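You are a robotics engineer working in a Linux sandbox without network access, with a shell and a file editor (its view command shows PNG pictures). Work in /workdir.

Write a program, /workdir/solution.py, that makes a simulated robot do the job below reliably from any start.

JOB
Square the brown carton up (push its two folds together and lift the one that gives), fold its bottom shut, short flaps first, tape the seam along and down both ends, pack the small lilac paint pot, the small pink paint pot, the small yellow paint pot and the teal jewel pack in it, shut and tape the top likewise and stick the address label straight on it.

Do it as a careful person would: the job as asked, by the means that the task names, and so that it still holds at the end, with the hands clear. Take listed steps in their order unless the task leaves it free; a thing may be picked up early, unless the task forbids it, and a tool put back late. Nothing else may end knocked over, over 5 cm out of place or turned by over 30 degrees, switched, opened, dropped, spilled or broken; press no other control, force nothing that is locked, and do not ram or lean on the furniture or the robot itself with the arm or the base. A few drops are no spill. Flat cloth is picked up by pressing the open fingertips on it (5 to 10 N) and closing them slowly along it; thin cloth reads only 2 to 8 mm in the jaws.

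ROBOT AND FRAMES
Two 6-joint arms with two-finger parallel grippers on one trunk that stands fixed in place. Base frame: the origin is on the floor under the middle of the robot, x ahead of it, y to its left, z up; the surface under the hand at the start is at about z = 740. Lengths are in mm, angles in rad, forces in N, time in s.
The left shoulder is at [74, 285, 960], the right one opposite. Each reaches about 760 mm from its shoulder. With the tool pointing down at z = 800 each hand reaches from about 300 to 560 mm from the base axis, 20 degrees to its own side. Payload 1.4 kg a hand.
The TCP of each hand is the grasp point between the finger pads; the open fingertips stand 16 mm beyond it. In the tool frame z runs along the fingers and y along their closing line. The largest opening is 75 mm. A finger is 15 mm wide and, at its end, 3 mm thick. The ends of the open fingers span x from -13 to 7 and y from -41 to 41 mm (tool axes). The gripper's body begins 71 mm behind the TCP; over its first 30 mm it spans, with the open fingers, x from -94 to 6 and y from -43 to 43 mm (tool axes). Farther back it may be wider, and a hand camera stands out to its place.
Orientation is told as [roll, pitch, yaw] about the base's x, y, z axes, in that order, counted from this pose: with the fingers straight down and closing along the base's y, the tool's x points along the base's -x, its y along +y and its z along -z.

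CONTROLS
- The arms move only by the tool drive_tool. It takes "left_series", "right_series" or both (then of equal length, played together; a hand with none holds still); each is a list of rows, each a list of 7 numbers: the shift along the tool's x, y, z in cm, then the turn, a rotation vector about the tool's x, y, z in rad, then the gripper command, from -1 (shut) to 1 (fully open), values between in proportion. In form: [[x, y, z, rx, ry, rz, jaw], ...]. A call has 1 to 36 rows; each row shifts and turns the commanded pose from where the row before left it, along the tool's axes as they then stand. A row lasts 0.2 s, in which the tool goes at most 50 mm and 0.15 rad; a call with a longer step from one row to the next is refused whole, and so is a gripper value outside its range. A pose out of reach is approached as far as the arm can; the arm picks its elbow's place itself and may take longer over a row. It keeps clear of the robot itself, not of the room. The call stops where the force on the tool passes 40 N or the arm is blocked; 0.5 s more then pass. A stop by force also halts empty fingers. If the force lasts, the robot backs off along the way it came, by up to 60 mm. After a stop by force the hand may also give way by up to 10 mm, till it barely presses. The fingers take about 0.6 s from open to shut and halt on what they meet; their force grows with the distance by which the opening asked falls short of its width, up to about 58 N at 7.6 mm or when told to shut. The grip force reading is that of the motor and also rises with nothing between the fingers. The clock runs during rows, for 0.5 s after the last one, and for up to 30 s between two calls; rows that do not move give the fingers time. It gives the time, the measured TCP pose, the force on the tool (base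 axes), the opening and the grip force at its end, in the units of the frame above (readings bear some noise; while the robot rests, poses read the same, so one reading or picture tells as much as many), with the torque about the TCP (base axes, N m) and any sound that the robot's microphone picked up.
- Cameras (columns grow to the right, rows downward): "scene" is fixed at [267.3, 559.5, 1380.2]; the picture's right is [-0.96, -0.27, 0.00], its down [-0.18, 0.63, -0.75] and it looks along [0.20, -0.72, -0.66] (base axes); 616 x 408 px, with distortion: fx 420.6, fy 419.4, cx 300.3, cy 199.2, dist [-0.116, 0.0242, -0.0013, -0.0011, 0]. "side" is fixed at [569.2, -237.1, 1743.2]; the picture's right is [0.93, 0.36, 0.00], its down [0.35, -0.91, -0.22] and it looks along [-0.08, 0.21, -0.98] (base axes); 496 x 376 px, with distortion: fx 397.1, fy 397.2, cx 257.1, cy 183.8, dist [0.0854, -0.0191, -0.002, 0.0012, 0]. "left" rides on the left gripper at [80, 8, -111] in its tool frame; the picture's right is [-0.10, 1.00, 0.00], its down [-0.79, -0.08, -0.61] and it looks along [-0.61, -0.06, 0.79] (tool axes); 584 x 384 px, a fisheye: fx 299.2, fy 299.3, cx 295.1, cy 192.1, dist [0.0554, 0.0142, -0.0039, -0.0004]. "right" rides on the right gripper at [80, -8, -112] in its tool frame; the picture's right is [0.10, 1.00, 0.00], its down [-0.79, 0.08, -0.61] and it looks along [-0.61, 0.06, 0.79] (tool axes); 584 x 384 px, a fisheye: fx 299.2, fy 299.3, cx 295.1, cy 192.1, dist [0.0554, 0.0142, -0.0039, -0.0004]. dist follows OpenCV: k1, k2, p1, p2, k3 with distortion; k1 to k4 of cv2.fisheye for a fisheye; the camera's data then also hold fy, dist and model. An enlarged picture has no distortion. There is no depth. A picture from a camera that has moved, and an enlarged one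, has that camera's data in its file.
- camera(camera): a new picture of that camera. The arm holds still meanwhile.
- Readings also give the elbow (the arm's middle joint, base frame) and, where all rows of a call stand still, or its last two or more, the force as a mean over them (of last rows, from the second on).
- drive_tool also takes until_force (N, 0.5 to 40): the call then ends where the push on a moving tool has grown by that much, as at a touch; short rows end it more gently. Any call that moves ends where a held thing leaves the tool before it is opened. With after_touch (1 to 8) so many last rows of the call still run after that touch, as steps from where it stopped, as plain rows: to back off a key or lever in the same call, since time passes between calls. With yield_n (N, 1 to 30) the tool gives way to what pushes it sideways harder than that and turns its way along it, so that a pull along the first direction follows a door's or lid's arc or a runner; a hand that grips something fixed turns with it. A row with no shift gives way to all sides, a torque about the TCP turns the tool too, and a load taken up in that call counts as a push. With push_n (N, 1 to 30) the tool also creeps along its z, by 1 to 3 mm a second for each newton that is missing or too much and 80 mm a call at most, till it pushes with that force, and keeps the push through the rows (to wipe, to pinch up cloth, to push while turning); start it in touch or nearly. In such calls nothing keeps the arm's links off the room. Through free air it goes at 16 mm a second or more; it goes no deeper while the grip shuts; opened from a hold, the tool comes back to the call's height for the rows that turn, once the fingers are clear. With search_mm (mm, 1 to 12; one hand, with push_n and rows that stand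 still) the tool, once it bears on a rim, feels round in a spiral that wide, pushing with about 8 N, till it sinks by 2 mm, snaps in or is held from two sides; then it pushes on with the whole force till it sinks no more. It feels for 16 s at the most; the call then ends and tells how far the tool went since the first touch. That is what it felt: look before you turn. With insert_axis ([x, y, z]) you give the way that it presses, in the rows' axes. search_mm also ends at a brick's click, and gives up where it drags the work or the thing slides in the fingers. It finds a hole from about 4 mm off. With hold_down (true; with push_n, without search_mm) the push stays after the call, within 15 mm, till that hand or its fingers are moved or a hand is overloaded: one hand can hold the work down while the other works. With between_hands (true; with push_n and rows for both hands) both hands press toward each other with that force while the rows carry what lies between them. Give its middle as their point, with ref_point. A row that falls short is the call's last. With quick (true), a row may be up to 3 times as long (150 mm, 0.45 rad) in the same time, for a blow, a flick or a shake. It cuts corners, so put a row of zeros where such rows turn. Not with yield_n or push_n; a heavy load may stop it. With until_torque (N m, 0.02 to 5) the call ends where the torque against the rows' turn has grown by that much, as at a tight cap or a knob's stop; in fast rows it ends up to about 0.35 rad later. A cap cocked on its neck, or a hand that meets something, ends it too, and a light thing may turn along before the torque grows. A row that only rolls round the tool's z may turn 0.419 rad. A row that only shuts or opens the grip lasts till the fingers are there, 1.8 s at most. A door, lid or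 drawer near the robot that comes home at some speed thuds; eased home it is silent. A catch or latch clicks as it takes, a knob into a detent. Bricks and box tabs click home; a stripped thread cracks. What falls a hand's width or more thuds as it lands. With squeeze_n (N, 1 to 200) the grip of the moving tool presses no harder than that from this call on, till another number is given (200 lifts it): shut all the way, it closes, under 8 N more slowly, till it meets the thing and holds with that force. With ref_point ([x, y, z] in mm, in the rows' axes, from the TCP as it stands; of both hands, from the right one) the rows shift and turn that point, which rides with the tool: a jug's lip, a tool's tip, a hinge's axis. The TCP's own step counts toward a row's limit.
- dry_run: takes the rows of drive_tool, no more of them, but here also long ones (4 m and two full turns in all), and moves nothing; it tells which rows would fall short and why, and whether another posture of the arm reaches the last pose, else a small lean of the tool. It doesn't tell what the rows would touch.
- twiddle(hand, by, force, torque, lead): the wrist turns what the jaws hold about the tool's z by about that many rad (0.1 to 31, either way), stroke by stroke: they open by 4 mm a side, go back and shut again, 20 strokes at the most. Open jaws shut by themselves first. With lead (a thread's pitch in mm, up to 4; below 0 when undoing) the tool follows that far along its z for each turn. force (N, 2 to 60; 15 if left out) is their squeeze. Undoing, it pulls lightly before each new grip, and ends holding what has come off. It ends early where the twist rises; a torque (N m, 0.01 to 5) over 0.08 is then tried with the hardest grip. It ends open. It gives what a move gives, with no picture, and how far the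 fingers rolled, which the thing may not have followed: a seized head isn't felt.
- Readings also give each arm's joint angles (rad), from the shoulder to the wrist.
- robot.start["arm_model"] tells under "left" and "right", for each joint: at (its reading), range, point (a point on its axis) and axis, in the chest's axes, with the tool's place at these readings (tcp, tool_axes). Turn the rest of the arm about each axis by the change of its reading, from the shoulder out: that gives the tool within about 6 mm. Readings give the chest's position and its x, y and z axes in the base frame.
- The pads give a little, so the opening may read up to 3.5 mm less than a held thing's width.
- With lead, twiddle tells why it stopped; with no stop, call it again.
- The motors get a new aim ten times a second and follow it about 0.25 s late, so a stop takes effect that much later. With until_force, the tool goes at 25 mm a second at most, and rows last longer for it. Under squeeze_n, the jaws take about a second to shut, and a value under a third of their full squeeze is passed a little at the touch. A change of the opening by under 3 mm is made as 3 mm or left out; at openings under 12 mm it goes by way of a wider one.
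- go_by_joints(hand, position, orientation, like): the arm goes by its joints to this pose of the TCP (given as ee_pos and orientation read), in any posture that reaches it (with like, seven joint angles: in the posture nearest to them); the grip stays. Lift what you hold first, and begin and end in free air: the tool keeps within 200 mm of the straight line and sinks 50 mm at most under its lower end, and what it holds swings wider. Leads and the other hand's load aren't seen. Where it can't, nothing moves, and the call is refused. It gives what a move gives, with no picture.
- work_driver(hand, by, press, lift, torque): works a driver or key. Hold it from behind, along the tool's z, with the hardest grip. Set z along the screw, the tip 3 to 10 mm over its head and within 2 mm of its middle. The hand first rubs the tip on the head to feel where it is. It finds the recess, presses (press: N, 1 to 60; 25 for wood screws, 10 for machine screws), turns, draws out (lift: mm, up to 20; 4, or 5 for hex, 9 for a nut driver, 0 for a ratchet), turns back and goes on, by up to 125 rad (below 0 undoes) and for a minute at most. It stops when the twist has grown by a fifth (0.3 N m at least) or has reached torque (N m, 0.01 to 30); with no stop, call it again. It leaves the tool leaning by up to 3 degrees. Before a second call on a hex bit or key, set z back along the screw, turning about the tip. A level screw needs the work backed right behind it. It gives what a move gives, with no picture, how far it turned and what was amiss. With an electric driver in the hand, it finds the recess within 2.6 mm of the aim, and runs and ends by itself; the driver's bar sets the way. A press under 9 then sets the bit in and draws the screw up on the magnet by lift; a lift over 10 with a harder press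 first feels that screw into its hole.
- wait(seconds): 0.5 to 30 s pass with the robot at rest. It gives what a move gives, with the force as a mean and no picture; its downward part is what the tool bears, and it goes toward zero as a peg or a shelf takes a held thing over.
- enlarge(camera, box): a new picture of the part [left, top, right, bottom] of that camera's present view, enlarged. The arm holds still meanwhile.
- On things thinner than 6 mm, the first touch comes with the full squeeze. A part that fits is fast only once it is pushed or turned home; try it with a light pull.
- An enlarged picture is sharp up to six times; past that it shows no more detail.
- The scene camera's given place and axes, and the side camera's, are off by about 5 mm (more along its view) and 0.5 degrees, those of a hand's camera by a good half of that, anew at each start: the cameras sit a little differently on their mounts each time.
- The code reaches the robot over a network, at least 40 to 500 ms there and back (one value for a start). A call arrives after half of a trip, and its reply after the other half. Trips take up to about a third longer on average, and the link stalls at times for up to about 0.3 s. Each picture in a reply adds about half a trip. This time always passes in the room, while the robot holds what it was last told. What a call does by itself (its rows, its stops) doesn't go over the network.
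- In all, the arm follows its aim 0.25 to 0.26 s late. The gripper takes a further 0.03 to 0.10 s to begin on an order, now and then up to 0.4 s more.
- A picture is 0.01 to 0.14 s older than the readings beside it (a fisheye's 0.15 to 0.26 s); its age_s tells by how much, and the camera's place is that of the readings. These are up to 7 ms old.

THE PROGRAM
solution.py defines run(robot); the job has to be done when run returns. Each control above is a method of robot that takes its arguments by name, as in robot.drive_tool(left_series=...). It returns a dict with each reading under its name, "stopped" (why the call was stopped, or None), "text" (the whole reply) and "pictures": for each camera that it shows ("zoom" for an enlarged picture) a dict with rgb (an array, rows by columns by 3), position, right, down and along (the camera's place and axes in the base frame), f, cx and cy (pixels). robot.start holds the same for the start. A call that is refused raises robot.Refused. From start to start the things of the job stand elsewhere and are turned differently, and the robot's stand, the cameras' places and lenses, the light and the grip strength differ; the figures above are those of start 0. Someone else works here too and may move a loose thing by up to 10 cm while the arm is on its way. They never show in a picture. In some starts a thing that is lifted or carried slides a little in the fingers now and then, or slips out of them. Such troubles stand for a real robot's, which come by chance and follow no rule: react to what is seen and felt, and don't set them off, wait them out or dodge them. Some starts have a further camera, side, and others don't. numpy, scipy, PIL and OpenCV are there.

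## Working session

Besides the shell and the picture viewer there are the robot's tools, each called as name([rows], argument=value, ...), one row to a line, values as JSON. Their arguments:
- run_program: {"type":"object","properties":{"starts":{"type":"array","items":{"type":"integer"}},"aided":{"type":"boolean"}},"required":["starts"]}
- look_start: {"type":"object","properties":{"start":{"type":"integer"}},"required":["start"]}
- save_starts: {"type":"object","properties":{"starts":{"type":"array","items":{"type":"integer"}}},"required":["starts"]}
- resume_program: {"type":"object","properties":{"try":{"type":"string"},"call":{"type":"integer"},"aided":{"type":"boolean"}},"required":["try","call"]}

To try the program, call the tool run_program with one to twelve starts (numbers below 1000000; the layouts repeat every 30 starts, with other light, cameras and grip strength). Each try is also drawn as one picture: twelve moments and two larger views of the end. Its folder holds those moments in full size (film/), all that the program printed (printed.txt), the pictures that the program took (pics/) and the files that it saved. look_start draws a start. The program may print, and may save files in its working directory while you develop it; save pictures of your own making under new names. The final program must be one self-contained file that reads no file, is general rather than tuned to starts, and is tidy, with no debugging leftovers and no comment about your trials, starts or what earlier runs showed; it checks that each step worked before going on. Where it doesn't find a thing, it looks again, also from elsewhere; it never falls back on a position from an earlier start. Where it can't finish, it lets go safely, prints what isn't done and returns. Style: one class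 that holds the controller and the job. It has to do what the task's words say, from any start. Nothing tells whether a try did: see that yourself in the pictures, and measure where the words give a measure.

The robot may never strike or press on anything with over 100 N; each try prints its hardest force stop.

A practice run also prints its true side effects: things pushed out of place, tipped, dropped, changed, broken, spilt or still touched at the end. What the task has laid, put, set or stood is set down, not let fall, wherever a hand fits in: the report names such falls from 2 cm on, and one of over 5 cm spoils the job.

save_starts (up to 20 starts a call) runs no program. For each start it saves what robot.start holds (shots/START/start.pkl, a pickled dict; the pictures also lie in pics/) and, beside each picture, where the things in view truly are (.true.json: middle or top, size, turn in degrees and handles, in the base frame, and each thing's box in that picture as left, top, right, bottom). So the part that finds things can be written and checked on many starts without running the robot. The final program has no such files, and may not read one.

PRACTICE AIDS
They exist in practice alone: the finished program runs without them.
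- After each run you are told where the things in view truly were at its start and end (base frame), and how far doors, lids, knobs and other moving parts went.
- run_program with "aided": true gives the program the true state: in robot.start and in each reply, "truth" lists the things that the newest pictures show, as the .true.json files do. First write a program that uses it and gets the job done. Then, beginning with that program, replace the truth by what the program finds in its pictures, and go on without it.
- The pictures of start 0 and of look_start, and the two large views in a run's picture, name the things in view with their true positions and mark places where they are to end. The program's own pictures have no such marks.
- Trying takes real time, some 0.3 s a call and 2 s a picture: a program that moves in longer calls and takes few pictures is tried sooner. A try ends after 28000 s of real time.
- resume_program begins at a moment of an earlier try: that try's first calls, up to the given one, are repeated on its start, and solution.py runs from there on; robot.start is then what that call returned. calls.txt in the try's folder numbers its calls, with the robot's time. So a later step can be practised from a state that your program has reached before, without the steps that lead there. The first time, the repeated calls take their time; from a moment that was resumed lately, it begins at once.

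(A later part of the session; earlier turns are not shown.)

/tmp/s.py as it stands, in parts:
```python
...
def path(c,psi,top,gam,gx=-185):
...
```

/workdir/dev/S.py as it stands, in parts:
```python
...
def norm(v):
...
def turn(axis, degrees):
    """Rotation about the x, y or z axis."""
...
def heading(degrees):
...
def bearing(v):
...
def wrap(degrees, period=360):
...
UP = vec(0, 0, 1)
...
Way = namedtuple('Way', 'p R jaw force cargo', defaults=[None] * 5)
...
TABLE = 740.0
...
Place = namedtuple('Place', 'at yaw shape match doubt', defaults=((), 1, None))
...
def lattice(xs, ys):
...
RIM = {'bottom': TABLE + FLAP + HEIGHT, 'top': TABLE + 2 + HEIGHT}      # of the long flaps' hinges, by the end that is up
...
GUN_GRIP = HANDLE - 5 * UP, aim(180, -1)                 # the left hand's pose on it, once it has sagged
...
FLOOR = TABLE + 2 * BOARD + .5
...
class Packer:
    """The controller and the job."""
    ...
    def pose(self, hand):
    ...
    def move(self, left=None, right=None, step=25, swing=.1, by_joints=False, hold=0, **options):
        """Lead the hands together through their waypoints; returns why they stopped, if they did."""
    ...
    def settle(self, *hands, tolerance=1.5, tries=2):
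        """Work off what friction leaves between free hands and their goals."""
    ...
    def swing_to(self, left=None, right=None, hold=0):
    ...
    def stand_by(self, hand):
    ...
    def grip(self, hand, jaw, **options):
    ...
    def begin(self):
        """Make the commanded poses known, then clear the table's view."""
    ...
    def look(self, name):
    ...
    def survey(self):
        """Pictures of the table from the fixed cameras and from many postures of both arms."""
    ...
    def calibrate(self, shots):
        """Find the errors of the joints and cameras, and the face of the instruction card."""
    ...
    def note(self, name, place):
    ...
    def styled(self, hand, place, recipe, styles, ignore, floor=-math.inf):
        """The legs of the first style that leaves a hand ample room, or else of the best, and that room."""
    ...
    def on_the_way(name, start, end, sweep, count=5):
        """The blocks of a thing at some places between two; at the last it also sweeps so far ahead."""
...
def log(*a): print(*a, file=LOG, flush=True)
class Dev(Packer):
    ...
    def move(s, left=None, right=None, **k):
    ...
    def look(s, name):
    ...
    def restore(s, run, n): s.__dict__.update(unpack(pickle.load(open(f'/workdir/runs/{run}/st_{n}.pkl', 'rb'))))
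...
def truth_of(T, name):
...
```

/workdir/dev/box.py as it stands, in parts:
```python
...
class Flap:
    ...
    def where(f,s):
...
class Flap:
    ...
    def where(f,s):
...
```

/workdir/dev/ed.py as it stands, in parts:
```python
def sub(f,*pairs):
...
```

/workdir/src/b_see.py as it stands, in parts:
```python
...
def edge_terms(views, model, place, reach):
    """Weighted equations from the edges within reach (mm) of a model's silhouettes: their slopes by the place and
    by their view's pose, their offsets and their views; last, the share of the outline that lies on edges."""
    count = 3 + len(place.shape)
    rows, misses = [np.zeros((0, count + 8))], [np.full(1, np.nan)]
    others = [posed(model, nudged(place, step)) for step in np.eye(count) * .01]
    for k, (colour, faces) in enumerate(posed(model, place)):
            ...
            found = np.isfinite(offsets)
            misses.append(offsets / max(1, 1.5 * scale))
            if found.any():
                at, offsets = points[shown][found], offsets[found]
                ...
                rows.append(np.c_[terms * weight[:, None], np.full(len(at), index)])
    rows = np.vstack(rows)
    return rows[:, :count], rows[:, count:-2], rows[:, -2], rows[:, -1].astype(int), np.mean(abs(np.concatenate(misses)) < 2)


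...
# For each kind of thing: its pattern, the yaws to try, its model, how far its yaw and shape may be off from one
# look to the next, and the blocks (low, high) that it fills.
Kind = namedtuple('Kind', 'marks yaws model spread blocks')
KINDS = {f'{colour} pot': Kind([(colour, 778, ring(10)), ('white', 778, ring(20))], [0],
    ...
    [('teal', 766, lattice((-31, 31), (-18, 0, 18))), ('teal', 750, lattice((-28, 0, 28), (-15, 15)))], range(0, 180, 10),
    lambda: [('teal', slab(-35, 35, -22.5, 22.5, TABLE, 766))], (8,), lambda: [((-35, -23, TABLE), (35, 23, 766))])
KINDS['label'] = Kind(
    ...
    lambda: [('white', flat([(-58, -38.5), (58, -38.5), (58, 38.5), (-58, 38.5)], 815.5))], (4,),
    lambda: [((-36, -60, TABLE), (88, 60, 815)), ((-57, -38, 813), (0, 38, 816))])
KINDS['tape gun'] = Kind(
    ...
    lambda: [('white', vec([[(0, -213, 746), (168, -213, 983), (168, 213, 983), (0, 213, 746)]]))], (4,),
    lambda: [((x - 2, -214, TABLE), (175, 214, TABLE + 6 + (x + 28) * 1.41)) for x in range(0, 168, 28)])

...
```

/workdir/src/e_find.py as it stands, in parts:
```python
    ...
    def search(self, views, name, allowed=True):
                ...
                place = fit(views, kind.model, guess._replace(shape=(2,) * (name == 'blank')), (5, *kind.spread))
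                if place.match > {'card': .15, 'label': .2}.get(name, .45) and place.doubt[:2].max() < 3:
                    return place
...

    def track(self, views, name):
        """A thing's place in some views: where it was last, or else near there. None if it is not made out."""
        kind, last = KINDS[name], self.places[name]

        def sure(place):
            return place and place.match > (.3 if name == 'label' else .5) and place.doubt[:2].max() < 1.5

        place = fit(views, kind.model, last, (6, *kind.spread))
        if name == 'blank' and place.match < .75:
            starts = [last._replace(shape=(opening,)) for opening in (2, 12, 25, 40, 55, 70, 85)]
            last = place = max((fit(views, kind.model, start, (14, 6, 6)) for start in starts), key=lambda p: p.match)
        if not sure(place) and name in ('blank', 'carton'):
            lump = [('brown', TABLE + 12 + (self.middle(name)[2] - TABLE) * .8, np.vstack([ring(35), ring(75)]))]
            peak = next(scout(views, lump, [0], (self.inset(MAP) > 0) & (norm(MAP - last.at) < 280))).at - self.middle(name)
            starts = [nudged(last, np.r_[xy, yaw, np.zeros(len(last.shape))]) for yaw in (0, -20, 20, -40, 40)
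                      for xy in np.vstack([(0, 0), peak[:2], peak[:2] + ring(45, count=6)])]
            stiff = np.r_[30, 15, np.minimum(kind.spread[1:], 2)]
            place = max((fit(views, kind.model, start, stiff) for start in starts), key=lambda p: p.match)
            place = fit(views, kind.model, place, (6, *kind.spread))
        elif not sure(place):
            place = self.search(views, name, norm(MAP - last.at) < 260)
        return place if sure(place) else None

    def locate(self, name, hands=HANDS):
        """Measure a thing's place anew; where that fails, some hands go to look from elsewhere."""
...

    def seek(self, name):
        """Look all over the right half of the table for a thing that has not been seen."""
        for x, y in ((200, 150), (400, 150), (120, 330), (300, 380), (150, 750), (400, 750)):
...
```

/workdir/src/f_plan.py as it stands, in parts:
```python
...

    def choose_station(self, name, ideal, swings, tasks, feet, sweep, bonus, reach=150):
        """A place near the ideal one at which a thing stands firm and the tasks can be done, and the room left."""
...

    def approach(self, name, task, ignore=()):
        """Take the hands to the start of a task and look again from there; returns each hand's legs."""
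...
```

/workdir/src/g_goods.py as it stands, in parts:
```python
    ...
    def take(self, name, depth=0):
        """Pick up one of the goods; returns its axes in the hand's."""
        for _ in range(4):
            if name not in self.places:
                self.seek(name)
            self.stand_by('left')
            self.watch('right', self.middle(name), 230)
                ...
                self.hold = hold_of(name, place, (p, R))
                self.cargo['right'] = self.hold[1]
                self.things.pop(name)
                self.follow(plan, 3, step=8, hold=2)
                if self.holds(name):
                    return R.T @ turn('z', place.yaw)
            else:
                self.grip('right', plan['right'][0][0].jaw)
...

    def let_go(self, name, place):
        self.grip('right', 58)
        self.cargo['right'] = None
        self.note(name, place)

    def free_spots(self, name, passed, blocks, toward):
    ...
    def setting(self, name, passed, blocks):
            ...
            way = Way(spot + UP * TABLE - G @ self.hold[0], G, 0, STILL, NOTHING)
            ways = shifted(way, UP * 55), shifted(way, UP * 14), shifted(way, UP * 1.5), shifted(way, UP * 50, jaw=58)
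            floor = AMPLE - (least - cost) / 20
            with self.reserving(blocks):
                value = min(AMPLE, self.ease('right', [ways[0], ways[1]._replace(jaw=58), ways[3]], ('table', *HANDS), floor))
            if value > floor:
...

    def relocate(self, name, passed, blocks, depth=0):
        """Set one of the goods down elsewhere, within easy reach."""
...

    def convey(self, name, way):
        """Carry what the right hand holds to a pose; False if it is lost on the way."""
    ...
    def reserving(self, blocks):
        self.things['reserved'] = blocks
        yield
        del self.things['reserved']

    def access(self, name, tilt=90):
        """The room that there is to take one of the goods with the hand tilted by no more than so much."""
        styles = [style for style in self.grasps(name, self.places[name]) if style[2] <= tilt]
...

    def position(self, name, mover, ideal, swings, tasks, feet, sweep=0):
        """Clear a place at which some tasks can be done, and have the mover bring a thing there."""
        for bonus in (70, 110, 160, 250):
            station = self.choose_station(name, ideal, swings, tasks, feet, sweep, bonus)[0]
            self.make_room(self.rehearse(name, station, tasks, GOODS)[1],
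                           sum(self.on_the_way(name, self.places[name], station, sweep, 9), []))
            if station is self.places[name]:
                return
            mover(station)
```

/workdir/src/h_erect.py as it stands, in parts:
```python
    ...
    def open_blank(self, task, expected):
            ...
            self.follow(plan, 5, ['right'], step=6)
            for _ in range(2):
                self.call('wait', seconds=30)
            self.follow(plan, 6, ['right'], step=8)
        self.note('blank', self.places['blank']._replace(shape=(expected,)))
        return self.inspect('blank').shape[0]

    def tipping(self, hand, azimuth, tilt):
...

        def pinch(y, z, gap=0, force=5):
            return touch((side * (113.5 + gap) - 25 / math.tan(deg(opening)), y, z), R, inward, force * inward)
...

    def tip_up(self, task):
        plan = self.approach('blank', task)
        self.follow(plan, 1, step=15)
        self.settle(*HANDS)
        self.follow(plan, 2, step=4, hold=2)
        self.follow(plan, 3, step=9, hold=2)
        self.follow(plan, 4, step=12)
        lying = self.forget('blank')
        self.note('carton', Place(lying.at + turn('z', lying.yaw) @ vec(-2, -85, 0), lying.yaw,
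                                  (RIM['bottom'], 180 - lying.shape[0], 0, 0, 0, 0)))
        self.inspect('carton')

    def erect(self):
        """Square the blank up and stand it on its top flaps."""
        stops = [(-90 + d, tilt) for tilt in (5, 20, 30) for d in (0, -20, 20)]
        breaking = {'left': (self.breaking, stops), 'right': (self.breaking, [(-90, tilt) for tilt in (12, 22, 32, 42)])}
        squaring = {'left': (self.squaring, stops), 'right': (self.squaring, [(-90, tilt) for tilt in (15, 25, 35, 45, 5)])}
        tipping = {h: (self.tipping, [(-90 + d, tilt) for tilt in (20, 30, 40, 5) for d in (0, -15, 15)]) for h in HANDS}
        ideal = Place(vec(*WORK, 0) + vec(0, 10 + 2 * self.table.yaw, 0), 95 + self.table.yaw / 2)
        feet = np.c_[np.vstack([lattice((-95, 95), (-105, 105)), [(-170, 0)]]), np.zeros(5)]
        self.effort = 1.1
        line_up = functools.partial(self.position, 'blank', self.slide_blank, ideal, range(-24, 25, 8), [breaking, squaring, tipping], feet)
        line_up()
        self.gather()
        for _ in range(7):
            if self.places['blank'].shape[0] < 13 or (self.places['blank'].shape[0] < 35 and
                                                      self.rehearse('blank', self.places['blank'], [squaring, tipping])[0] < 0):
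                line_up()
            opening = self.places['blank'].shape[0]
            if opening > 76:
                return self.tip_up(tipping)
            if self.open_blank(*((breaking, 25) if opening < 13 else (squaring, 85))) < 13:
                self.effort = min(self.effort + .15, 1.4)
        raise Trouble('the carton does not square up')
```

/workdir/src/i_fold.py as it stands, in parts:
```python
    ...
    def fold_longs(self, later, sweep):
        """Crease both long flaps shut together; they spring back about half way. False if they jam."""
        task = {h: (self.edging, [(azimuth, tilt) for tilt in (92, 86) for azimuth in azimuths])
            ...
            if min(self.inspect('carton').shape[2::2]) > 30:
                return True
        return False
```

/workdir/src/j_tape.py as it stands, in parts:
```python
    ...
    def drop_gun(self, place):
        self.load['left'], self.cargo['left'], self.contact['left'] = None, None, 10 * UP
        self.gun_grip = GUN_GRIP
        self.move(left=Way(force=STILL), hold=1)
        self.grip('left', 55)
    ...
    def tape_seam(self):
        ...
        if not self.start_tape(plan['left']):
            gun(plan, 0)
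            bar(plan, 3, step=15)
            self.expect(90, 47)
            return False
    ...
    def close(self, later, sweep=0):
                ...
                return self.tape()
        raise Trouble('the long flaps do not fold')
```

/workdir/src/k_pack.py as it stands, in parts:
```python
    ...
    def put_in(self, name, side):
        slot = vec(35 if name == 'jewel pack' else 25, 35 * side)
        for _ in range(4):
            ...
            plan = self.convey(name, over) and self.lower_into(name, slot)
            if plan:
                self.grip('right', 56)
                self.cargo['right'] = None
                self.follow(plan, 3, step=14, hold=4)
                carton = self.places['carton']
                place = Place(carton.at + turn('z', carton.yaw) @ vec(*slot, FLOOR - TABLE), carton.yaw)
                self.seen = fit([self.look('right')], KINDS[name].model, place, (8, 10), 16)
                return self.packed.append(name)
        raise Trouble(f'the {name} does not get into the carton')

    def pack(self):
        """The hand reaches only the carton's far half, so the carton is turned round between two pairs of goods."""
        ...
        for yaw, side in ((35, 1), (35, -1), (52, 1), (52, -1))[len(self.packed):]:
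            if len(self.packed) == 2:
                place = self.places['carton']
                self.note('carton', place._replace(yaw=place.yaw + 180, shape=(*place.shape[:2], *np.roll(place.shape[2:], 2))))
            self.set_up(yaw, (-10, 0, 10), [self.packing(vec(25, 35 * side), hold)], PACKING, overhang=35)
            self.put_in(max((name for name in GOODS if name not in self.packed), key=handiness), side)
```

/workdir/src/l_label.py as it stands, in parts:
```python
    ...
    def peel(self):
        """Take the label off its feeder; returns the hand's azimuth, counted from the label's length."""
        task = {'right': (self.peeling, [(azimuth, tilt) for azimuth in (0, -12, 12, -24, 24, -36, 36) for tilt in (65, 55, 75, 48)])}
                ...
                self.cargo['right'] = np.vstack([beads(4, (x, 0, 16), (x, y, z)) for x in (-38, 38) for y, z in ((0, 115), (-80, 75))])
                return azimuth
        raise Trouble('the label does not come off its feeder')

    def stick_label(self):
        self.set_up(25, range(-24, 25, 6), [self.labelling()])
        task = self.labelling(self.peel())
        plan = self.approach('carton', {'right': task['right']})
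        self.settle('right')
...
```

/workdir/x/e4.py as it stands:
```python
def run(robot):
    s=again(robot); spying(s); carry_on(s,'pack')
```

View /workdir/v/out.png

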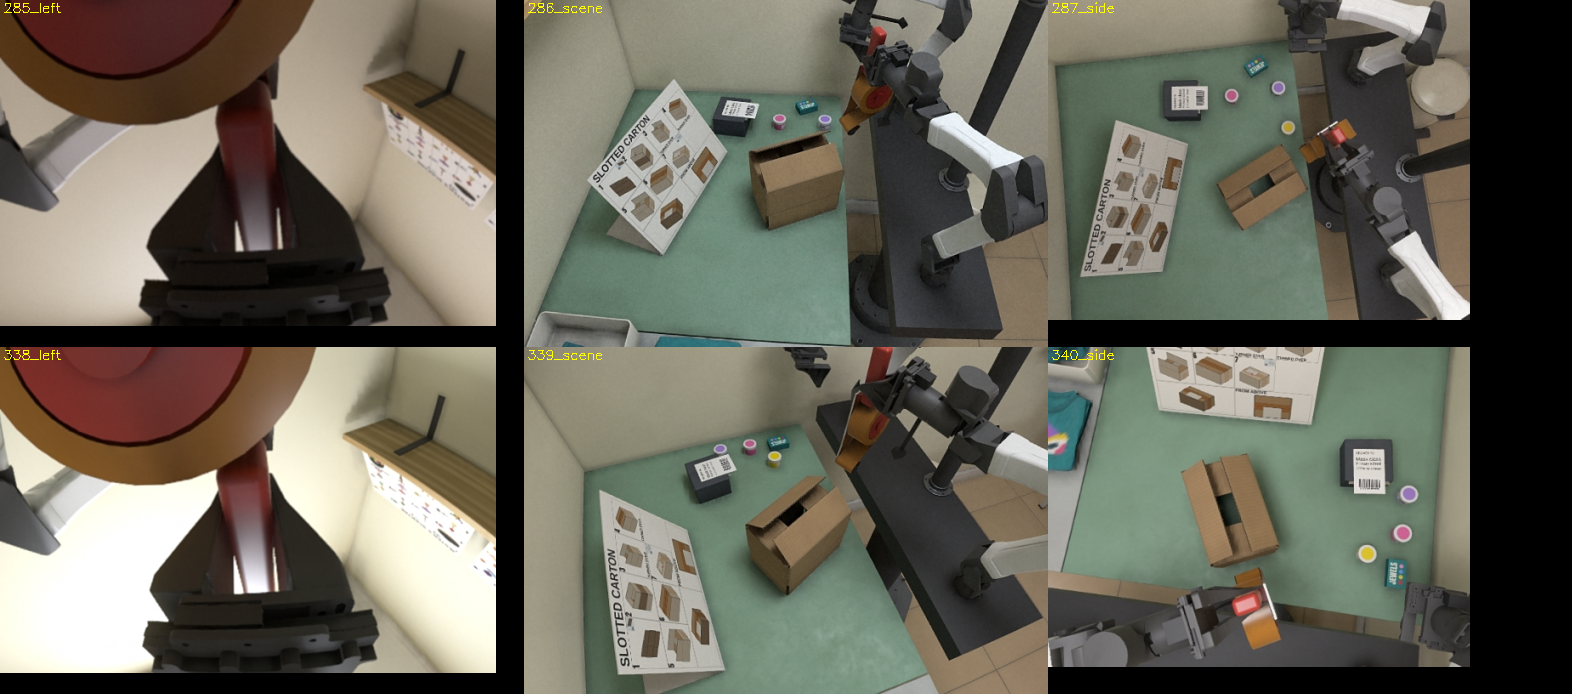

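```bash
cd /workdir/v; sed -n '/^def aim/,/^def [a-z_]*(.*/p;/^def lean/,/^$/p' ../src/a_math.py | head -30; cat > t4.py <<'E'
import sys; sys.path.insert(0,'../dev')
from ideal import *
s=setup(6); s.restore('079_start6',30)
for a,b in (((409,190,149),(400,120,110)),((414,164,143),(425,120,118))):
    A,B=(Place(vec(*x[:2],0),x[2],(2,)) for x in (a,b))
    print([round(room(shell(bl),s.things['label']).min()) for bl in s.on_the_way('blank',A,B,0,9)])
print(s.places['label'], truth_of(s.T,'label'))
s=setup(7); s.restore('079_start7',30); s.note('blank',Place(vec(372,83,0),99,(92,)))
for h in HANDS:
  for tilt in (20,30,40,5):
    print(h,tilt,[(d,'%.2f'%(vec(SIDE[h],0,0)@lean(-90+d,-42*SIDE[h],tilt)[:,0]), round(s.styled(h,s.places['blank'],s.tipping,[(-90+d,tilt)],('blank','table',*HANDS))[1])) for d in (0,-15,15)])
E
ls ../runs/079_start7/*.pkl; python3 t4.py; grep -B12 "#59 note" ../runs/079_start7/log.txt | cut -c1-130; grep -A4 "#59 note" ../runs/079_start7/log.txt | cut -c1-400
```

```text
def aim(azimuth, tilt, roll=0):
    """Tool axes with the fingers tilted from straight down toward the azimuth."""
    return turn('z', azimuth) @ turn('y', -tilt) @ FINGERS_DOWN @ turn('z', roll)


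def lean(azimuth, sideways, tilt):
def lean(azimuth, sideways, tilt):
    """Like aim(), with the fingers also leaning to the left of the azimuth."""
    return turn('z', azimuth) @ turn('x', sideways) @ aim(0, tilt)

../runs/079_start7/shots.pkl
../runs/079_start7/st_30.pkl
[17, 8, -4, -6, 15, 37, 60, 83, 101, 115]
[-7, -12, -14, -3, 8, 20, 33, 46, 59, 73]
Place(at=array([730.4,  50.4,   0. ]), yaw=np.float64(27.21663480743963), shape=array([], dtype=float64), match=np.float64(0.7551724137931034), doubt=array([0.4, 0.3, 0.5])) (array([735.,  49., 815.]), 27.0)
left 20 [(0, '-0.23', -4), (-15, '0.02', 10), (15, '-0.46', -12)]
left 30 [(0, '-0.33', -16), (-15, '-0.10', -5), (15, '-0.55', -104)]
left 40 [(0, '-0.43', -106), (-15, '-0.22', -16), (15, '-0.61', -126)]
left 5 [(0, '-0.06', 20), (-15, '0.20', 25), (15, '-0.31', 6)]
right 20 [(0, '-0.23', 53), (-15, '-0.46', 48), (15, '0.02', 52)]
right 30 [(0, '-0.33', 48), (-15, '-0.55', 33), (15, '-0.10', 52)]
right 40 [(0, '-0.43', 34), (-15, '-0.61', 23), (15, '-0.22', 47)]
right 5 [(0, '-0.06', 53), (-15, '-0.31', 53), (15, '0.20', 29)]
#46 T:  bw=178 lw=2 ([351.0, 72.0, 818.0], -78.0) 0
#46 t104 > choose_station blank (400 31 95°) 0 110
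    station (386 85 102°) 13
#46 t104 > choose_station blank (400 31 95°) 0 70
    station (386 85 102°) 13
#46 t104 > open_blank 25
#52   saw blank (387 85 102°) [2.] m0.94 err [-8.3  3.6] 0.3°
#52 T:  bw=178 lw=2 rw=2 ([351.0, 72.0, 818.0], -78.0) 0
#53   leg 1 l err [-10.   3.  -4.] F [0. 2. 3.] w0 r err [-4. -2.  2.] F [ 1. -1.  2.] w0 
#54 T:  bw=178 lw=2 rw=2 ([351.0, 72.0, 818.0], -78.0) 0
#57   leg 2 l err [-4.  0.  1.] F [-10.  10.  19.] w0 r err [0. 1. 2.] F [-2. -6.  4.] w0 
#58 T:  bw=178 lw=2 rw=2 ([350.0, 80.0, 819.0], -78.0) 0
#59 note: 'stopped in row 14 (left hand): the force on the tool passed its limit at 40 N (the readings are from after the stop); t
#59 note: 'stopped in row 14 (left hand): the force on the tool passed its limit at 40 N (the readings are from after the stop); the commanded pose is now the measured one' stopped in row 14 (left hand): the force on the tool passed its limit at 40 N (the readings are from after the stop); the commanded pose is now the measured one
#59   leg 3 l err [0. 0. 0.] F [0. 1. 0.] w0 r err [0. 0. 0.] F [-0.  0.  1.] w0 stopped in row 14 (left hand): the force on the tool passed its limit at 40 N (the readings are from after the stop); the commanded pose is now the measured one
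#60 T:  bw=178 lw=2 rw=2 ([353.0, 83.0, 819.0], -80.0) 0
#61   leg 4 l err [ 0. -5.  2.] F [ 1. -2. -3.] w0 r err [ 2.  3. -5.] F [-1.  0. -2.] w0 
#62 T:  bw=178 lw=2 rw=2 ([344.0, 92.0, 818.0], -79.0) 0
```

```bash
cd /workdir; cat > /tmp/e.py <<'E'
import sys; sys.path.insert(0,'dev')
from ed import sub
sub('src/b_see.py',
("""    by their view's pose, their offsets and their views; last, the share of the outline that lies on edges.\"\"\"
    count = 3 + len(place.shape)
    rows, misses = [np.zeros((0, count + 8))], [np.full(1, np.nan)]
""","""    by their view's pose, their offsets and their views; last, the share of the outline that lies on edges in
    those views that show the thing at all.\"\"\"
    count = 3 + len(place.shape)
    rows, tally = [np.zeros((0, count + 8))], np.zeros((len(views), 2))
"""),
("""            misses.append(offsets / max(1, 1.5 * scale))
""","""            tally[index] += (abs(offsets) < max(2, 3 * scale)).sum(), len(offsets)
"""),
("""    rows = np.vstack(rows)
    return rows[:, :count], rows[:, count:-2], rows[:, -2], rows[:, -1].astype(int), np.mean(abs(np.concatenate(misses)) < 2)
""","""    rows, (hits, total) = np.vstack(rows), tally[tally[:, 0] > .15 * tally[:, 1]].sum(0)
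    return rows[:, :count], rows[:, count:-2], rows[:, -2], rows[:, -1].astype(int), hits / (total + 4)
"""))
s=open('src/e_find.py').read()
a=s.index("    def track(self, views, name):"); b=s.index("    def locate(self")
s=s[:a]+'''    def track(self, views, name):
        """A thing's place in some views: where it was last, or else near there. None if it is not made out."""
        def best(starts, spread):
            return max((fit(views, kind.model, start, spread) for start in starts), key=lambda place: place.match)

        kind, last = KINDS[name], self.places[name]
        found = [best([last], (6, *kind.spread))]
        if name == 'blank' and found[0].match < .75:
            found.append(best([last._replace(shape=(opening,)) for opening in (2, 12, 25, 40, 55, 70, 85)], (14, 6, 6)))
        if max(place.match for place in found) < .62:
            near = norm(MAP - last.at) < 280
            if name in ('blank', 'carton'):
                lump = [('brown', TABLE + 12 + (self.middle(name)[2] - TABLE) * .8, np.vstack([ring(35), ring(75)]))]
                peak = (next(scout(views, lump, [0], (self.inset(MAP) > 0) & near)).at - self.middle(name))[:2]
                for shape in [last.shape] + [place.shape for place in found[1:] if abs(place.shape[0] - last.shape[0]) > 10]:
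                    starts = [nudged(last._replace(shape=shape), np.r_[xy, yaw, np.zeros(len(shape))])
                              for yaw in (0, -20, 20, -40, 40) for xy in np.vstack([(0, 0), peak, peak + ring(45, count=6)])]
                    found.append(best([best(starts, np.r_[30, 15, np.minimum(kind.spread[1:], 2)])], (6, *kind.spread)))
            if name != 'carton':
                found += filter(None, [self.search(views, name, near)])
        place = max(found, key=lambda place: place.match)
        return place if place.match > kind.least and place.doubt[:2].max() < 1.5 else None

'''+s[b:]
s=s.replace("if place.match > {'card': .15, 'label': .2}.get(name, .45) and place.doubt[:2].max() < 3:","if place.match > kind.least - .05 and place.doubt[:2].max() < 3:")
open('src/e_find.py','w').write(s)
sub('src/b_see.py',
("""# look to the next, and the blocks (low, high) that it fills.
Kind = namedtuple('Kind', 'marks yaws model spread blocks')""","""# look to the next, the blocks (low, high) that it fills, and the least share of its outline that has to match.
Kind = namedtuple('Kind', 'marks yaws model spread blocks least', defaults=[.5])"""),
("lambda: [((-35, -23, TABLE), (35, 23, 766))])","lambda: [((-35, -23, TABLE), (35, 23, 766))], .38)"),
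("((-57, -38, 813), (0, 38, 816))])","((-57, -38, 813), (0, 38, 816))], .28)"),
("for x in range(0, 168, 28)])","for x in range(0, 168, 28)], .2)"))
E
python3 /tmp/e.py; ./build.sh x/e2.py; cd v; cat > reg.py <<'E'
"""regression of track() on saved views: from the seen place, and from displaced guesses"""
from t1 import *
def events(run):
    L=open(f'../runs/{run}/log.txt').read(); have={int(f[:3]):f for f in os.listdir(f'../runs/{run}/views')}
    for n,name,x,y,yaw,shape,m in re.findall(r'#(\d+)   saw ([a-z ]+) \((-?\d+) (-?\d+) (-?\d+)°\) (\[.*?\])? ?m([\d.]+)',L):
        n=int(n); calls=[]
        while n in have and have[n][4:] not in [have[c][4:] for c in calls]: calls.insert(0,n); n-=1
        if len(calls)>1: yield run,calls,name,Place(vec(float(x),float(y),0),float(yaw),tuple(map(float,shape.strip('[]').split())) if shape else ()),float(m)
def one(e):
    run,calls,name,pl,m=e; n=int(run.split('start')[1]); s,_=packer(n); s.restore(run,sorted(int(f.split('_')[-1][:-4]) for f in glob.glob(f'../runs/{run}/st_*'))[0])
    V,T=views(run,calls); out=[]; rng=np.random.default_rng(calls[0])
    for d,a in ((0,0),(30,15),(90,30)):
        g=pl._replace(at=pl.at+d*heading(rng.uniform(0,360)),yaw=pl.yaw+a*rng.choice([-1,1])); Packer.note(s,name,g); t0=time.process_time(); p=s.track(V,name)
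        out.append((np.nan,0,0,0) if p is None else (norm(p.at-pl.at),abs(wrap(p.yaw-pl.yaw,180))*('pot' not in name),p.match,time.process_time()-t0))
    return run,calls[-1],name,m,out
if __name__=='__main__':
    E=[e for r in sys.argv[2:] for e in events(r)][::int(sys.argv[1])]; R=pmap(one,E); print(len(R))
    for name in sorted({r[2] for r in R}):
        A=vec([r[4] for r in R if r[2]==name]); ok=(A[...,0]<5)&(A[...,1]<4)
        print(name,len(A),'ok',ok.sum(0),'none',np.isnan(A[...,0]).sum(0),'match',np.percentile(A[:,0,2]*100,(0,10,50)),'was',np.percentile([100*r[3] for r in R if r[2]==name],(0,10,50)),'cpu',A[...,3].max(0))
    for r in R:
        for k,o in enumerate(r[4]):
            if o[0]>=5 or o[1]>=4: print('WRONG',*r[:4],k,np.round(o,2).tolist())
E
export OMP_NUM_THREADS=1 OPENBLAS_NUM_THREADS=1; time python3 reg.py 2 079_start5 079_start4 079_start7 079_start24 079_start6
```

```text
82
blank 20 ok [18 19 19] none [2 1 1] match [ 0.  70.9 88.8] was [78.  83.7 89. ] cpu [0.1 5.  6.3]
carton 41 ok [41 39 38] none [0 2 2] match [52.9 67.2 80.2] was [50. 69. 81.] cpu [3.3 3.8 4. ]
jewel pack 4 ok [4 4 4] none [0 0 0] match [69.5 70.6 74.1] was [54.  59.1 72. ] cpu [0.  0.3 0.2]
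lilac pot 1 ok [1 1 1] none [0 0 0] match [88. 88. 88.] was [90. 90. 90.] cpu [0.  0.2 0.2]
pink pot 4 ok [4 3 4] none [0 0 0] match [82.6 84.8 90.1] was [80.  82.4 91.5] cpu [0.  0.2 0.2]
tape gun 9 ok [9 4 5] none [0 3 3] match [64.7 68.1 74.6] was [64.  67.2 75. ] cpu [0.1 0.3 0.3]
yellow pot 3 ok [3 3 3] none [0 0 0] match [89.7 89.7 89.7] was [83.  85.6 96. ] cpu [0.  0.2 0.2]
WRONG 079_start5 584 pink pot 0.95 1 [34.92, 0.0, 0.69, 0.03]
WRONG 079_start5 907 tape gun 0.91 1 [10.02, 2.24, 0.62, 0.35]
WRONG 079_start5 907 tape gun 0.91 2 [10.02, 2.24, 0.62, 0.34]
WRONG 079_start4 272 tape gun 0.89 1 [5.85, 1.9, 0.72, 0.06]
WRONG 079_start24 150 carton 0.73 2 [116.37, 21.47, 0.59, 3.11]
real	3m19.987s
user	6m31.663s
sys	0m1.272s
```

```bash
cd /workdir; cat > /tmp/e.py <<'E'
import sys; sys.path.insert(0,'dev')
from ed import sub
sub('src/b_see.py',
("""last, the share of the outline that lies on edges in
    those views that show the thing at all.""","""last, the share of the outline that lies on edges,
    for which views that hardly show the thing count little."""),
("""    rows, (hits, total) = np.vstack(rows), tally[tally[:, 0] > .15 * tally[:, 1]].sum(0)
""","""    rows, (hits, total) = np.vstack(rows), np.where(tally[:, 0] > .15 * tally[:, 1], 1, .25) @ tally
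"""))
sub('src/e_find.py',
("if max(place.match for place in found) < .62:","if max(place.match for place in found) < (.62 if name == 'carton' else .72):"),
("""        place = max(found, key=lambda place: place.match)
        return place if""","""        place = max(found, key=lambda place: place.match)
        if norm(place.at - last.at) > 6:
            place = best([place], (6, *kind.spread))
        return place if"""))
E
python3 /tmp/e.py; ./build.sh x/e2.py; cd v; sed -i "s/if o\[0\]>=5 or o\[1\]>=4:/if o[0]>=5 or o[1]>=4 or k==0 and np.isnan(o[0]):/" reg.py; export OMP_NUM_THREADS=1 OPENBLAS_NUM_THREADS=1; (time python3 reg.py 2 079_start5 079_start4 079_start7 079_start24 079_start6) > reg.out 2>&1 &
cd /workdir; sed -n 1,274p src/a_math.py | grep -n "^def \|^[A-Z_]* =\|^[A-Z].* = " | cut -c1-140 | tr '\n' ';'; sed -n '/def survey/,/^$/p' src/d_calib.py
```

```text
23:def vec(*v):;27:def norm(v):;31:def unit(v):;35:def rot(v):;39:def rot_vector(R):;43:def turn(axis, degrees):;50:def heading(degrees):;54:def bearing(v):;58:def wrap(degrees, period=360):;62:def skew(v):;66:UP = vec(0, 0, 1);67:FINGERS_DOWN = np.diag([-1., 1, -1]);70:def aim(azimuth, tilt, roll=0):;75:def lean(azimuth, sideways, tilt):;82:HANDS = ('left', 'right');83:SIDE = {'left': 1, 'right': -1};84:BASE = {h: vec(60, 300 * SIDE[h], 960) for h in HANDS};85:Q_MIN = vec(-2.583, -1.536, 0.035, -1.536, 0.035, -2.059);86:Q_MAX = vec(3.019, 2.059, 3.054, 1.536, 3.107, 2.059);87:GAIN = vec(80, 80, 80, 10, 10, 10)                      # servo stiffness, N m / rad;88:FRICTION = vec(.007, .016, .018, .015, .012, .009)      # rad by which a joint trails its aim;89:FLEX = np.radians([.03, .03, .03, .3, .3, .3])          # rad / N m that the readings miss;90:PLAY = deg(.22)                                         #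 backlash, taken up by the load;91:LINK_TO_TOOL = vec([[0, 0, 1], [0, 1, 0], [-1, 0, 0]]);92:Chain = namedtuple('Chain', 'p R origins axes');93:Way = namedtuple('Way', 'p R jaw force cargo', defaults=[None] * 5);96:def chain(hand, q):;112:def inverse(hand, p, R):;129:def joint_torque(c, point, force, joints=6):;134:def own_weight(c):;141:def beads(radius, *corners, gap=18):;148:FINGER = np.vstack([beads(1, (6, 1.5, 15), (6, 8, -10), (6, 29, -50), (-50, 29, -50), (-3, 1.5, 15)),;150:PALM = np.vstack([beads(12, (-5, 34, -74), (-83, 34, -74), (-83, -34, -74), (-5, -34, -74), (-5, 34, -74)),;153:ARM = vec([48] * 6 + [38] * 10 + [32] * 2)              # radii of spheres along the upper arm, the forearm and the wrist;156:def gripper(jaw, cargo=None):;162:def body(c, jaw, cargo=None):;172:def apart(some, others):;177:Block = namedtuple('Block', 'centre R half');180:def block(origin, R, low, high):;184:def clearance(spheres, thing):;190:def room(spheres, blocks):;200:def shell(blocks):;210:TABLE = 740.0;213:View = namedtuple('View', 'name rgb at R f centre dist fisheye tint', defaults=[None]);216:def make_view(name, pic):;222:def distort(d, xy):;230:def bulge(d, angle):;235:def project(view, points):;247:def sight(view, pixels):;261:def grid(origin, across, down, width, height):;267:def lookup(image, pixels, mode=cv2.INTER_LINEAR):;271:def disc(radius):;    def survey(self):
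        """Pictures of the table from the fixed cameras and from many postures of both arms."""
        shots = [self.snap(name) for name in self.fixed]
        for postures in zip(*SURVEY.values()):
            self.swing_to(*(Way(*chain(h, vec(q))[:2], OPEN) for h, q in zip(HANDS, postures)), hold=5)
            shots += [self.snap(h) for h in HANDS]
        return shots
```

```bash
cd /workdir; cat > /tmp/e.py <<'E'
import sys; sys.path.insert(0,'dev')
from ed import sub
s=open('src/f_plan.py').read()
a=s.index("    def choose_station("); b=s.index("    def approach(")
s=s[:a]+'''    def footing(self, place, feet):
        """How far the points on which a thing has to rest lie inside the table's edges."""
        return self.inset(place.at + feet @ turn('z', place.yaw).T).min()

    def passage(self, name, end, fixtures, feet):
        """The room that a thing has on its way to a place, and its first stop: that place, or one clear of an obstacle."""
        def room_between(a, b):
            first, *rest = (room(shell(blocks), fixtures) for blocks in self.on_the_way(name, a, b, 0, 8))
            return AMPLE + 2 * (np.min(rest, 0) - np.minimum(first, 9)).min()

        now = self.places[name]
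        best = room_between(now, end), end
        for shift in np.vstack([ring(45, count=8), ring(85, count=8)]):
            stop = now._replace(at=now.at + vec(*shift, 0))
            if best[0] < AMPLE - 6 and self.footing(stop, feet) > -10 and room_between(now, stop) > AMPLE - 2:
                best = max(best, (min(AMPLE, room_between(stop, end)) - 4, stop), key=lambda way: way[0])
        return best

    def choose_station(self, name, ideal, swings, tasks, feet, sweep, bonus, reach=150):
        """A place near the ideal one at which a thing stands firm and the tasks can be done, and the first stop on the way."""
        now = self.places[name]
        fixtures = [CHEST] + [b for other, blocks in self.things.items() if other not in (name, *GOODS) for b in blocks]
        steps = np.arange(-reach, reach + 1, 25)
        wishes = [(math.hypot(x, y, 3 * swing), now._replace(at=ideal.at + vec(x, y, 0), yaw=ideal.yaw + swing))
                  for x, y, swing in itertools.product(steps, steps, swings) if math.hypot(x, y) <= reach]
        if min(swings) - 8 < now.yaw - ideal.yaw < max(swings) + 8:
            wishes.append((math.hypot(norm(now.at - ideal.at), 3 * (now.yaw - ideal.yaw)) - bonus, now))
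        best, least = None, 600
        for cost, place in sorted(wishes, key=lambda wish: wish[0]):
            floor = AMPLE - (least - cost) / 15
            value = min(AMPLE, self.footing(place, feet))
            if value > floor:
                way = self.on_the_way(name, now, place, sweep)
                value = min(value, room(shell(way[-1]), fixtures).min() + 5)
            if value > floor:
                left, passed = self.rehearse(name, place, tasks, GOODS, floor)
                value = min(value, left)
            if value > floor:
                left, stop = self.passage(name, place, fixtures, feet)
                cost += 15 * (AMPLE - min(value, left)) + 50 * len(self.in_the_way(passed, sum(way, [])))
                if cost < least:
                    best, least = (place, stop), cost
        if best is None:
            raise Trouble(f'there is no room on the table to work on the {name}')
        return best

'''+s[b:]
open('src/f_plan.py','w').write(s)
s=open('src/g_goods.py').read()
a=s.index("    def position(")
s=s[:a]+'''    def position(self, name, mover, ideal, swings, tasks, feet, sweep=0):
        """Clear a place at which some tasks can be done, and have the mover bring a thing there."""
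        for bonus in (70, 100, 130, 180, 250):
            station, stop = self.choose_station(name, ideal, swings, tasks, feet, sweep, bonus)
            way = self.on_the_way(name, self.places[name], stop, 0, 9) + self.on_the_way(name, stop, station, sweep, 9)
            self.make_room(self.rehearse(name, station, tasks, GOODS)[1], sum(way, []))
            if station is self.places[name]:
                return
            mover(stop)

'''
s=s.replace('''        self.things['reserved'] = blocks
        yield
        del self.things['reserved']
''','''        self.things['reserved'] = blocks
        try:
            yield
        finally:
            del self.things['reserved']
''')
a=s.index("    def relocate("); b=s.index("    def convey(")
s=s[:a]+'''    def set_down(self, passed=NOTHING, blocks=()):
        """Set what the right hand holds down at a free spot; False if it is lost on the way."""
        name, axes = self.held
        plan = {'right': self.setting(name, passed, list(blocks))}
        if not self.convey(name, plan['right'][0][0]):
            return False
        self.follow(plan, 1, step=12)
        self.settle('right', tries=1)
        self.follow(plan, 2, step=5)
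        p, R = self.pose('right')
        self.let_go()
        self.note(name, Place((p + R @ self.hold[0]) * (1, 1, 0), bearing(R @ axes[:, 0])))
        self.follow(plan, 3, step=15)
        return True

    def relocate(self, name, passed, blocks, depth=0):
        """Set one of the goods down elsewhere, within easy reach."""
        for _ in range(3):
            self.take(name, depth)
            if self.set_down(passed, blocks):
                return
        raise Trouble(f'the {name} keeps slipping')

'''+s[b:]
open('src/g_goods.py','w').write(s)
sub('src/g_goods.py',
('''"""Pick up one of the goods; returns its axes in the hand's."""''','''"""Pick up one of the goods."""'''),
('''            if name not in self.places:
                self.seek(name)
''',''),
('''                self.cargo['right'] = self.hold[1]
''','''                self.held, self.cargo['right'] = (name, R.T @ turn('z', place.yaw)), self.hold[1]
'''),
("return R.T @ turn('z', place.yaw)\n","return\n"),
('''        self.cargo['right'] = None
        self.move(right=shifted(self.goal['right'], UP * 50, jaw=OPEN))''','''        self.held = self.cargo['right'] = None
        self.move(right=shifted(self.goal['right'], UP * 50, jaw=OPEN))'''),
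('''    def let_go(self, name, place):
        self.grip('right', 58)
        self.cargo['right'] = None
        self.note(name, place)
''','''    def let_go(self):
        self.grip('right', 56)
        self.held = self.cargo['right'] = None
'''),
("shifted(way, UP * 50, jaw=58)","shifted(way, UP * 50, jaw=56)"),("ways[1]._replace(jaw=58)","ways[1]._replace(jaw=56)"))
sub('src/b_const.py',("        self.gun_grip = GUN_GRIP\n","        self.gun_grip, self.gun_home, self.gun_rest = GUN_GRIP, None, None\n        self.table = self.held = self.hold = self.label_azimuth = None\n        self.effort = 1.1\n"))
sub('src/k_pack.py',
("slot = vec(35 if name == 'jewel pack' else 25, 35 * side)","slot = vec(31 if name == 'jewel pack' else 25, 35 * side)"),
('''            if plan:
                self.grip('right', 56)
                self.cargo['right'] = None
                self.follow(plan, 3, step=14, hold=4)
                carton = self.places['carton']
                place = Place(carton.at + turn('z', carton.yaw) @ vec(*slot, FLOOR - TABLE), carton.yaw)
                self.seen = fit([self.look('right')], KINDS[name].model, place, (8, 10), 16)
                return self.packed.append(name)
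''','''            if plan:
                self.let_go()
                self.follow(plan, 3, step=14, hold=4)
                carton = self.places['carton']
                place, views = Place(carton.at + turn('z', carton.yaw) @ vec(*slot, FLOOR - TABLE), carton.yaw), self.pictures_of(self.middle('carton'))
                inside = fit(views, KINDS[name].model, place, (8, 10), 16).match > .35
                astray = None if inside else self.search(views, name, norm(MAP - carton.at) > 140)
                if astray is None:
                    return self.packed.append(name)
                self.note(name, astray)
'''),
('''            if len(self.packed) == 2:
                place = self.places['carton']
                self.note('carton', place._replace(yaw=place.yaw + 180, shape=(*place.shape[:2], *np.roll(place.shape[2:], 2))))
''',''),
('''key=handiness), side)
''','''key=handiness), side)
            if len(self.packed) == 2:
                place = self.places['carton']
                self.note('carton', place._replace(yaw=place.yaw + 180, shape=(*place.shape[:2], *np.roll(place.shape[2:], 2))))

'''))
s=open('src/h_erect.py').read()
a=s.index("    def tip_up(")
s=s[:a]+'''    def tip_up(self, task):
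        """Stand the tube up; False if it is still lying."""
        plan = self.approach('blank', task)
        self.follow(plan, 1, step=15)
        self.settle(*HANDS)
        self.follow(plan, 2, step=4, hold=2)
        self.follow(plan, 3, step=9, hold=2)
        self.follow(plan, 4, step=12)
        lying = self.places['blank']
        standing = Place(lying.at + turn('z', lying.yaw) @ vec(-2, -85, 0), lying.yaw, (RIM['bottom'], 180 - lying.shape[0], 0, 0, 0, 0))
        return self.tell_apart({'blank': lying, 'carton': standing}) == 'carton'

    def erect(self):
        """Square the blank up and stand it on its top flaps."""
        def gripping(hand, azimuth, tilt):
            R, out = lean(azimuth, -42 * SIDE[hand], tilt), vec(SIDE[hand], 0, 0)
            return out @ R[:, 0] < -.17 and beside(R, out)

        stops = [(-90 + d, tilt) for tilt in (5, 20, 30) for d in (0, -20, 20)]
        pinches = [(-90 + d, tilt) for tilt in (20, 30, 10, 0, 40, -10) for d in (0, -6, 6, -12, 12, -19, 19)]
        breaking = {'left': (self.breaking, stops), 'right': (self.breaking, [(-90, tilt) for tilt in (12, 22, 32, 42)])}
        squaring = {'left': (self.squaring, stops), 'right': (self.squaring, [(-90, tilt) for tilt in (15, 25, 35, 45, 5)])}
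        tipping = {h: (self.tipping, [style for style in pinches if gripping(h, *style)]) for h in HANDS}
        ideal = Place(vec(*WORK, 0) + vec(0, 10 + 2 * self.table.yaw, 0), 95 + self.table.yaw / 2)
        feet = np.c_[np.vstack([lattice((-95, 95), (-105, 105)), [(-170, 0)]]), np.zeros(5)]
        line_up = functools.partial(self.position, 'blank', self.slide_blank, ideal, range(-24, 25, 8), [breaking, squaring, tipping], feet)
        for k in range(9):
            if 'carton' in self.places:
                return
            if self.places['blank'].shape[0] < 13 or (self.places['blank'].shape[0] < 35 and
                                                      self.rehearse('blank', self.places['blank'], [squaring, tipping])[0] < 0):
                line_up()
                if k == 0:
                    self.gather()
            opening = self.places['blank'].shape[0]
            if opening > 76:
                done = self.tip_up(tipping)
            else:
                done = self.open_blank(*((breaking, 25) if opening < 13 else (squaring, 85))) > 13
            self.effort = 1.1 if done else min(self.effort + .15, 1.4)
        raise Trouble('the carton does not square up')

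'''
s=s.replace("def pinch(y, z, gap=0, force=5):","def pinch(y, z, gap=0, force=4.6 * self.effort):")
open('src/h_erect.py','w').write(s)
s=open('src/e_find.py').read()
a=s.index("    def seek(")
s=s[:a]+'''    def tell_apart(self, states):
        """Of some places, each under the name of its kind, keep the one that the pictures bear out; returns that name."""
        for name, place in states.items():
            self.note(name, place)
        middle = np.mean([self.middle(name) for name in states], 0)
        for aside in (0, 35, -35):
            for h in HANDS:
                self.watch(h, middle, 400, aside)
            views = self.pictures_of(middle)
            found = {name: place for name in states for place in [self.track(views, name)] if place}
            if found:
                for name in states:
                    self.forget(name)
                name = max(found, key=lambda name: found[name].match)
                self.note(name, found[name])
                return name
        raise Trouble('the carton is not to be seen')

'''+s[a:]
s=s.replace('"""Look all over the right half of the table for a thing that has not been seen."""','"""Look all over the table for a thing that has not been seen."""')
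open('src/e_find.py','w').write(s)
sub('src/j_tape.py',
('''            gun(plan, 0)
            bar(plan, 3, step=15)
''','''            gun(plan, 0)
            self.move(right=plan['right'][2][::-1] + plan['right'][1] + plan['right'][0], step=9)
'''),
('''        for _ in range(2):
            self.fold_shorts()
            if self.fold_longs([self.taping(), later], sweep):
                return self.tape()
        raise Trouble('the long flaps do not fold')
''','''        if max(self.places['carton'].shape[2::2]) < 30:
            self.fold_shorts()
        if min(self.places['carton'].shape[2::2]) < 30:
            self.fold_longs([self.taping(), later], sweep)
        if min(self.places['carton'].shape[2::2]) < 75:
            self.tape()
'''))
sub('src/i_fold.py',("they spring back about half way. False if they jam.","they spring back about half way."),
('''                return True
        return False
''','''                return
        raise Trouble('the long flaps do not fold')

'''))
sub('src/l_label.py',
('''"""Take the label off its feeder; returns the hand's azimuth, counted from the label's length."""''','''"""Take the label off its feeder, and note the hand's azimuth, counted from the label's length."""'''),
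("                return azimuth\n","                self.label_azimuth = azimuth\n                return\n"),
('''        self.set_up(25, range(-24, 25, 6), [self.labelling()])
        task = self.labelling(self.peel())
''','''        if self.label_azimuth is None:
            self.set_up(25, range(-24, 25, 6), [self.labelling()])
            self.peel()
        elif self.cargo['right'] is None:
            raise Trouble('there is no second label to put it right with')
        task = self.labelling(self.label_azimuth)
'''))
open('src/l_label.py','a').write('\n')
open('src/m_job.py','w').write('''    # ------------------------------------------------------------ the whole job

    def prepare(self):
        """Calibrate the arms and cameras, and find everything."""
        if self.table is None or not self.places:
            self.begin()
            shots = self.survey()
            self.swing_to(**PARK)
            self.calibrate(shots)
            self.map_table(shots)
        for name in ('blank', 'tape gun', 'label', *GOODS):
            if name not in self.places:
                self.seek(name)
        self.gun_home = self.places['tape gun']

    def withdraw(self):
        """Stop pressing, set down what the hands hold, and take them clear."""
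        self.move(**dict.fromkeys(HANDS, Way(force=STILL)), hold=2)
        if self.cargo['left'] is not None:
            self.stand_by('right')
            self.lay_gun(self.gun_rest or self.gun_home)
        if self.held:
            self.set_down()
        for h in HANDS:
            self.stand_by(h)

    def work(self):
        """Do the steps in turn; after a setback, withdraw and take the step up again where it stands."""
        steps = {'find the things': self.prepare,
                 'square the carton up': self.erect,
                 'shut and tape the bottom': lambda: self.close(self.turning(), 50),
                 'turn the carton over': self.flip,
                 'pack the goods': self.pack,
                 'shut and tape the top': lambda: self.close(self.labelling()),
                 'stick the label on': self.stick_label,
                 'put the tape gun back': self.return_gun}
        undone = []
        for what, step in steps.items():
            if undone and (step != self.return_gun or self.gun_rest is None) or not self.persist(what, step):
                undone.append(what)
        self.persist('take the hands clear', self.withdraw)
        print('Not done: ' + ', '.join(undone) if undone else 'The parcel is packed, taped and labelled.')

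    def persist(self, what, step, tries=3):
        for attempt in range(tries):
            try:
                if attempt:
                    self.withdraw()
                step()
                return True
            except (Trouble, self.robot.Refused) as trouble:
                print(f'Trying to {what}: {trouble}')
        return False
''')
open('src/z_run.py','w').write('''

def run(robot):
    Packer(robot).work()
''')
E
python3 /tmp/e.py; cat v/reg.out
```

```text
Traceback (most recent call last):
  File "/tmp/e.py", line 122, in <module>
    sub('src/b_const.py',("        self.gun_grip = GUN_GRIP\n","        self.gun_grip, self.gun_home, self.gun_rest = GUN_GRIP, None, None\n        self.table = self.held = self.hold = self.label_azimuth = None\n        self.effort = 1.1\n"))
    ~~~^^^^^^^^^^^^^^^^^^^^^^^^^^^^^^^^^^^^^^^^^^^^^^^^^^^^^^^^^^^^^^^^^^^^^^^^^^^^^^^^^^^^^^^^^^^^^^^^^^^^^^^^^^^^^^^^^^^^^^^^^^^^^^^^^^^^^^^^^^^^^^^^^^^^^^^^^^^^^^^^^^^^^^^^^^^^^^^^^^^^^^^^^^^^^^^^^^^^^^^^^^^^^^^^^^^^^^^^^^^^^^^^^^^^^^^^^^^
  File "/workdir/dev/ed.py", line 4, in sub
    assert s.count(a)==1,(f,a,s.count(a)); s=s.replace(a,b)
           ^^^^^^^^^^^^^
AssertionError: ('/workdir/src/b_const.py', '        self.gun_grip = GUN_GRIP\n', 0)
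```

```bash
cd /workdir; grep -c "def passage" src/f_plan.py; grep -c "def set_down\|def let_go(self)" src/g_goods.py; grep -n "self.gun_grip = GUN_GRIP" src/*.py; grep -c "tell_apart" src/*.py | tr '\n' ' '; ls src; cat v/reg.out; pgrep -af reg.py | head -3
```

```text
1
2
src/c_motion.py:14:        self.gun_grip = GUN_GRIP
src/j_tape.py:32:        self.gun_grip = GUN_GRIP
src/a_math.py:0 src/b_const.py:0 src/b_see.py:0 src/c_motion.py:0 src/d_calib.py:0 src/e_find.py:0 src/f_plan.py:0 src/g_goods.py:0 src/h_erect.py:0 src/i_fold.py:0 src/j_tape.py:0 src/k_pack.py:0 src/l_label.py:0 a_math.py
b_const.py
b_see.py
c_motion.py
d_calib.py
e_find.py
f_plan.py
g_goods.py
h_erect.py
i_fold.py
j_tape.py
k_pack.py
l_label.py
82
blank 20 ok [18 20 20] none [2 0 0] match [ 0.  70.9 88.8] was [78.  83.7 89. ] cpu [0.1 5.5 6.1]
carton 41 ok [41 41 39] none [0 0 2] match [56.8 67.2 80.2] was [50. 69. 81.] cpu [3.4 4.2 4.3]
jewel pack 4 ok [4 4 4] none [0 0 0] match [64.6 67.  73.6] was [54.  59.1 72. ] cpu [0.2 0.3 0.3]
lilac pot 1 ok [1 1 1] none [0 0 0] match [87.1 87.1 87.1] was [90. 90. 90.] cpu [0.  0.2 0.2]
pink pot 4 ok [4 4 4] none [0 0 0] match [82.6 83.6 88. ] was [80.  82.4 91.5] cpu [0.  0.3 0.3]
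tape gun 9 ok [9 6 6] none [0 3 3] match [64.7 68.1 73.9] was [64.  67.2 75. ] cpu [0.3 0.4 0.4]
yellow pot 3 ok [3 3 3] none [0 0 0] match [86.4 87.1 89.7] was [83.  85.6 96. ] cpu [0.  0.2 0.2]
WRONG 079_start7 137 blank 0.78 0 [nan, 0.0, 0.0, 0.0]
WRONG 079_start24 128 blank 0.86 0 [nan, 0.0, 0.0, 0.0]

real	3m34.297s
user	7m0.672s
sys	0m1.006s
```

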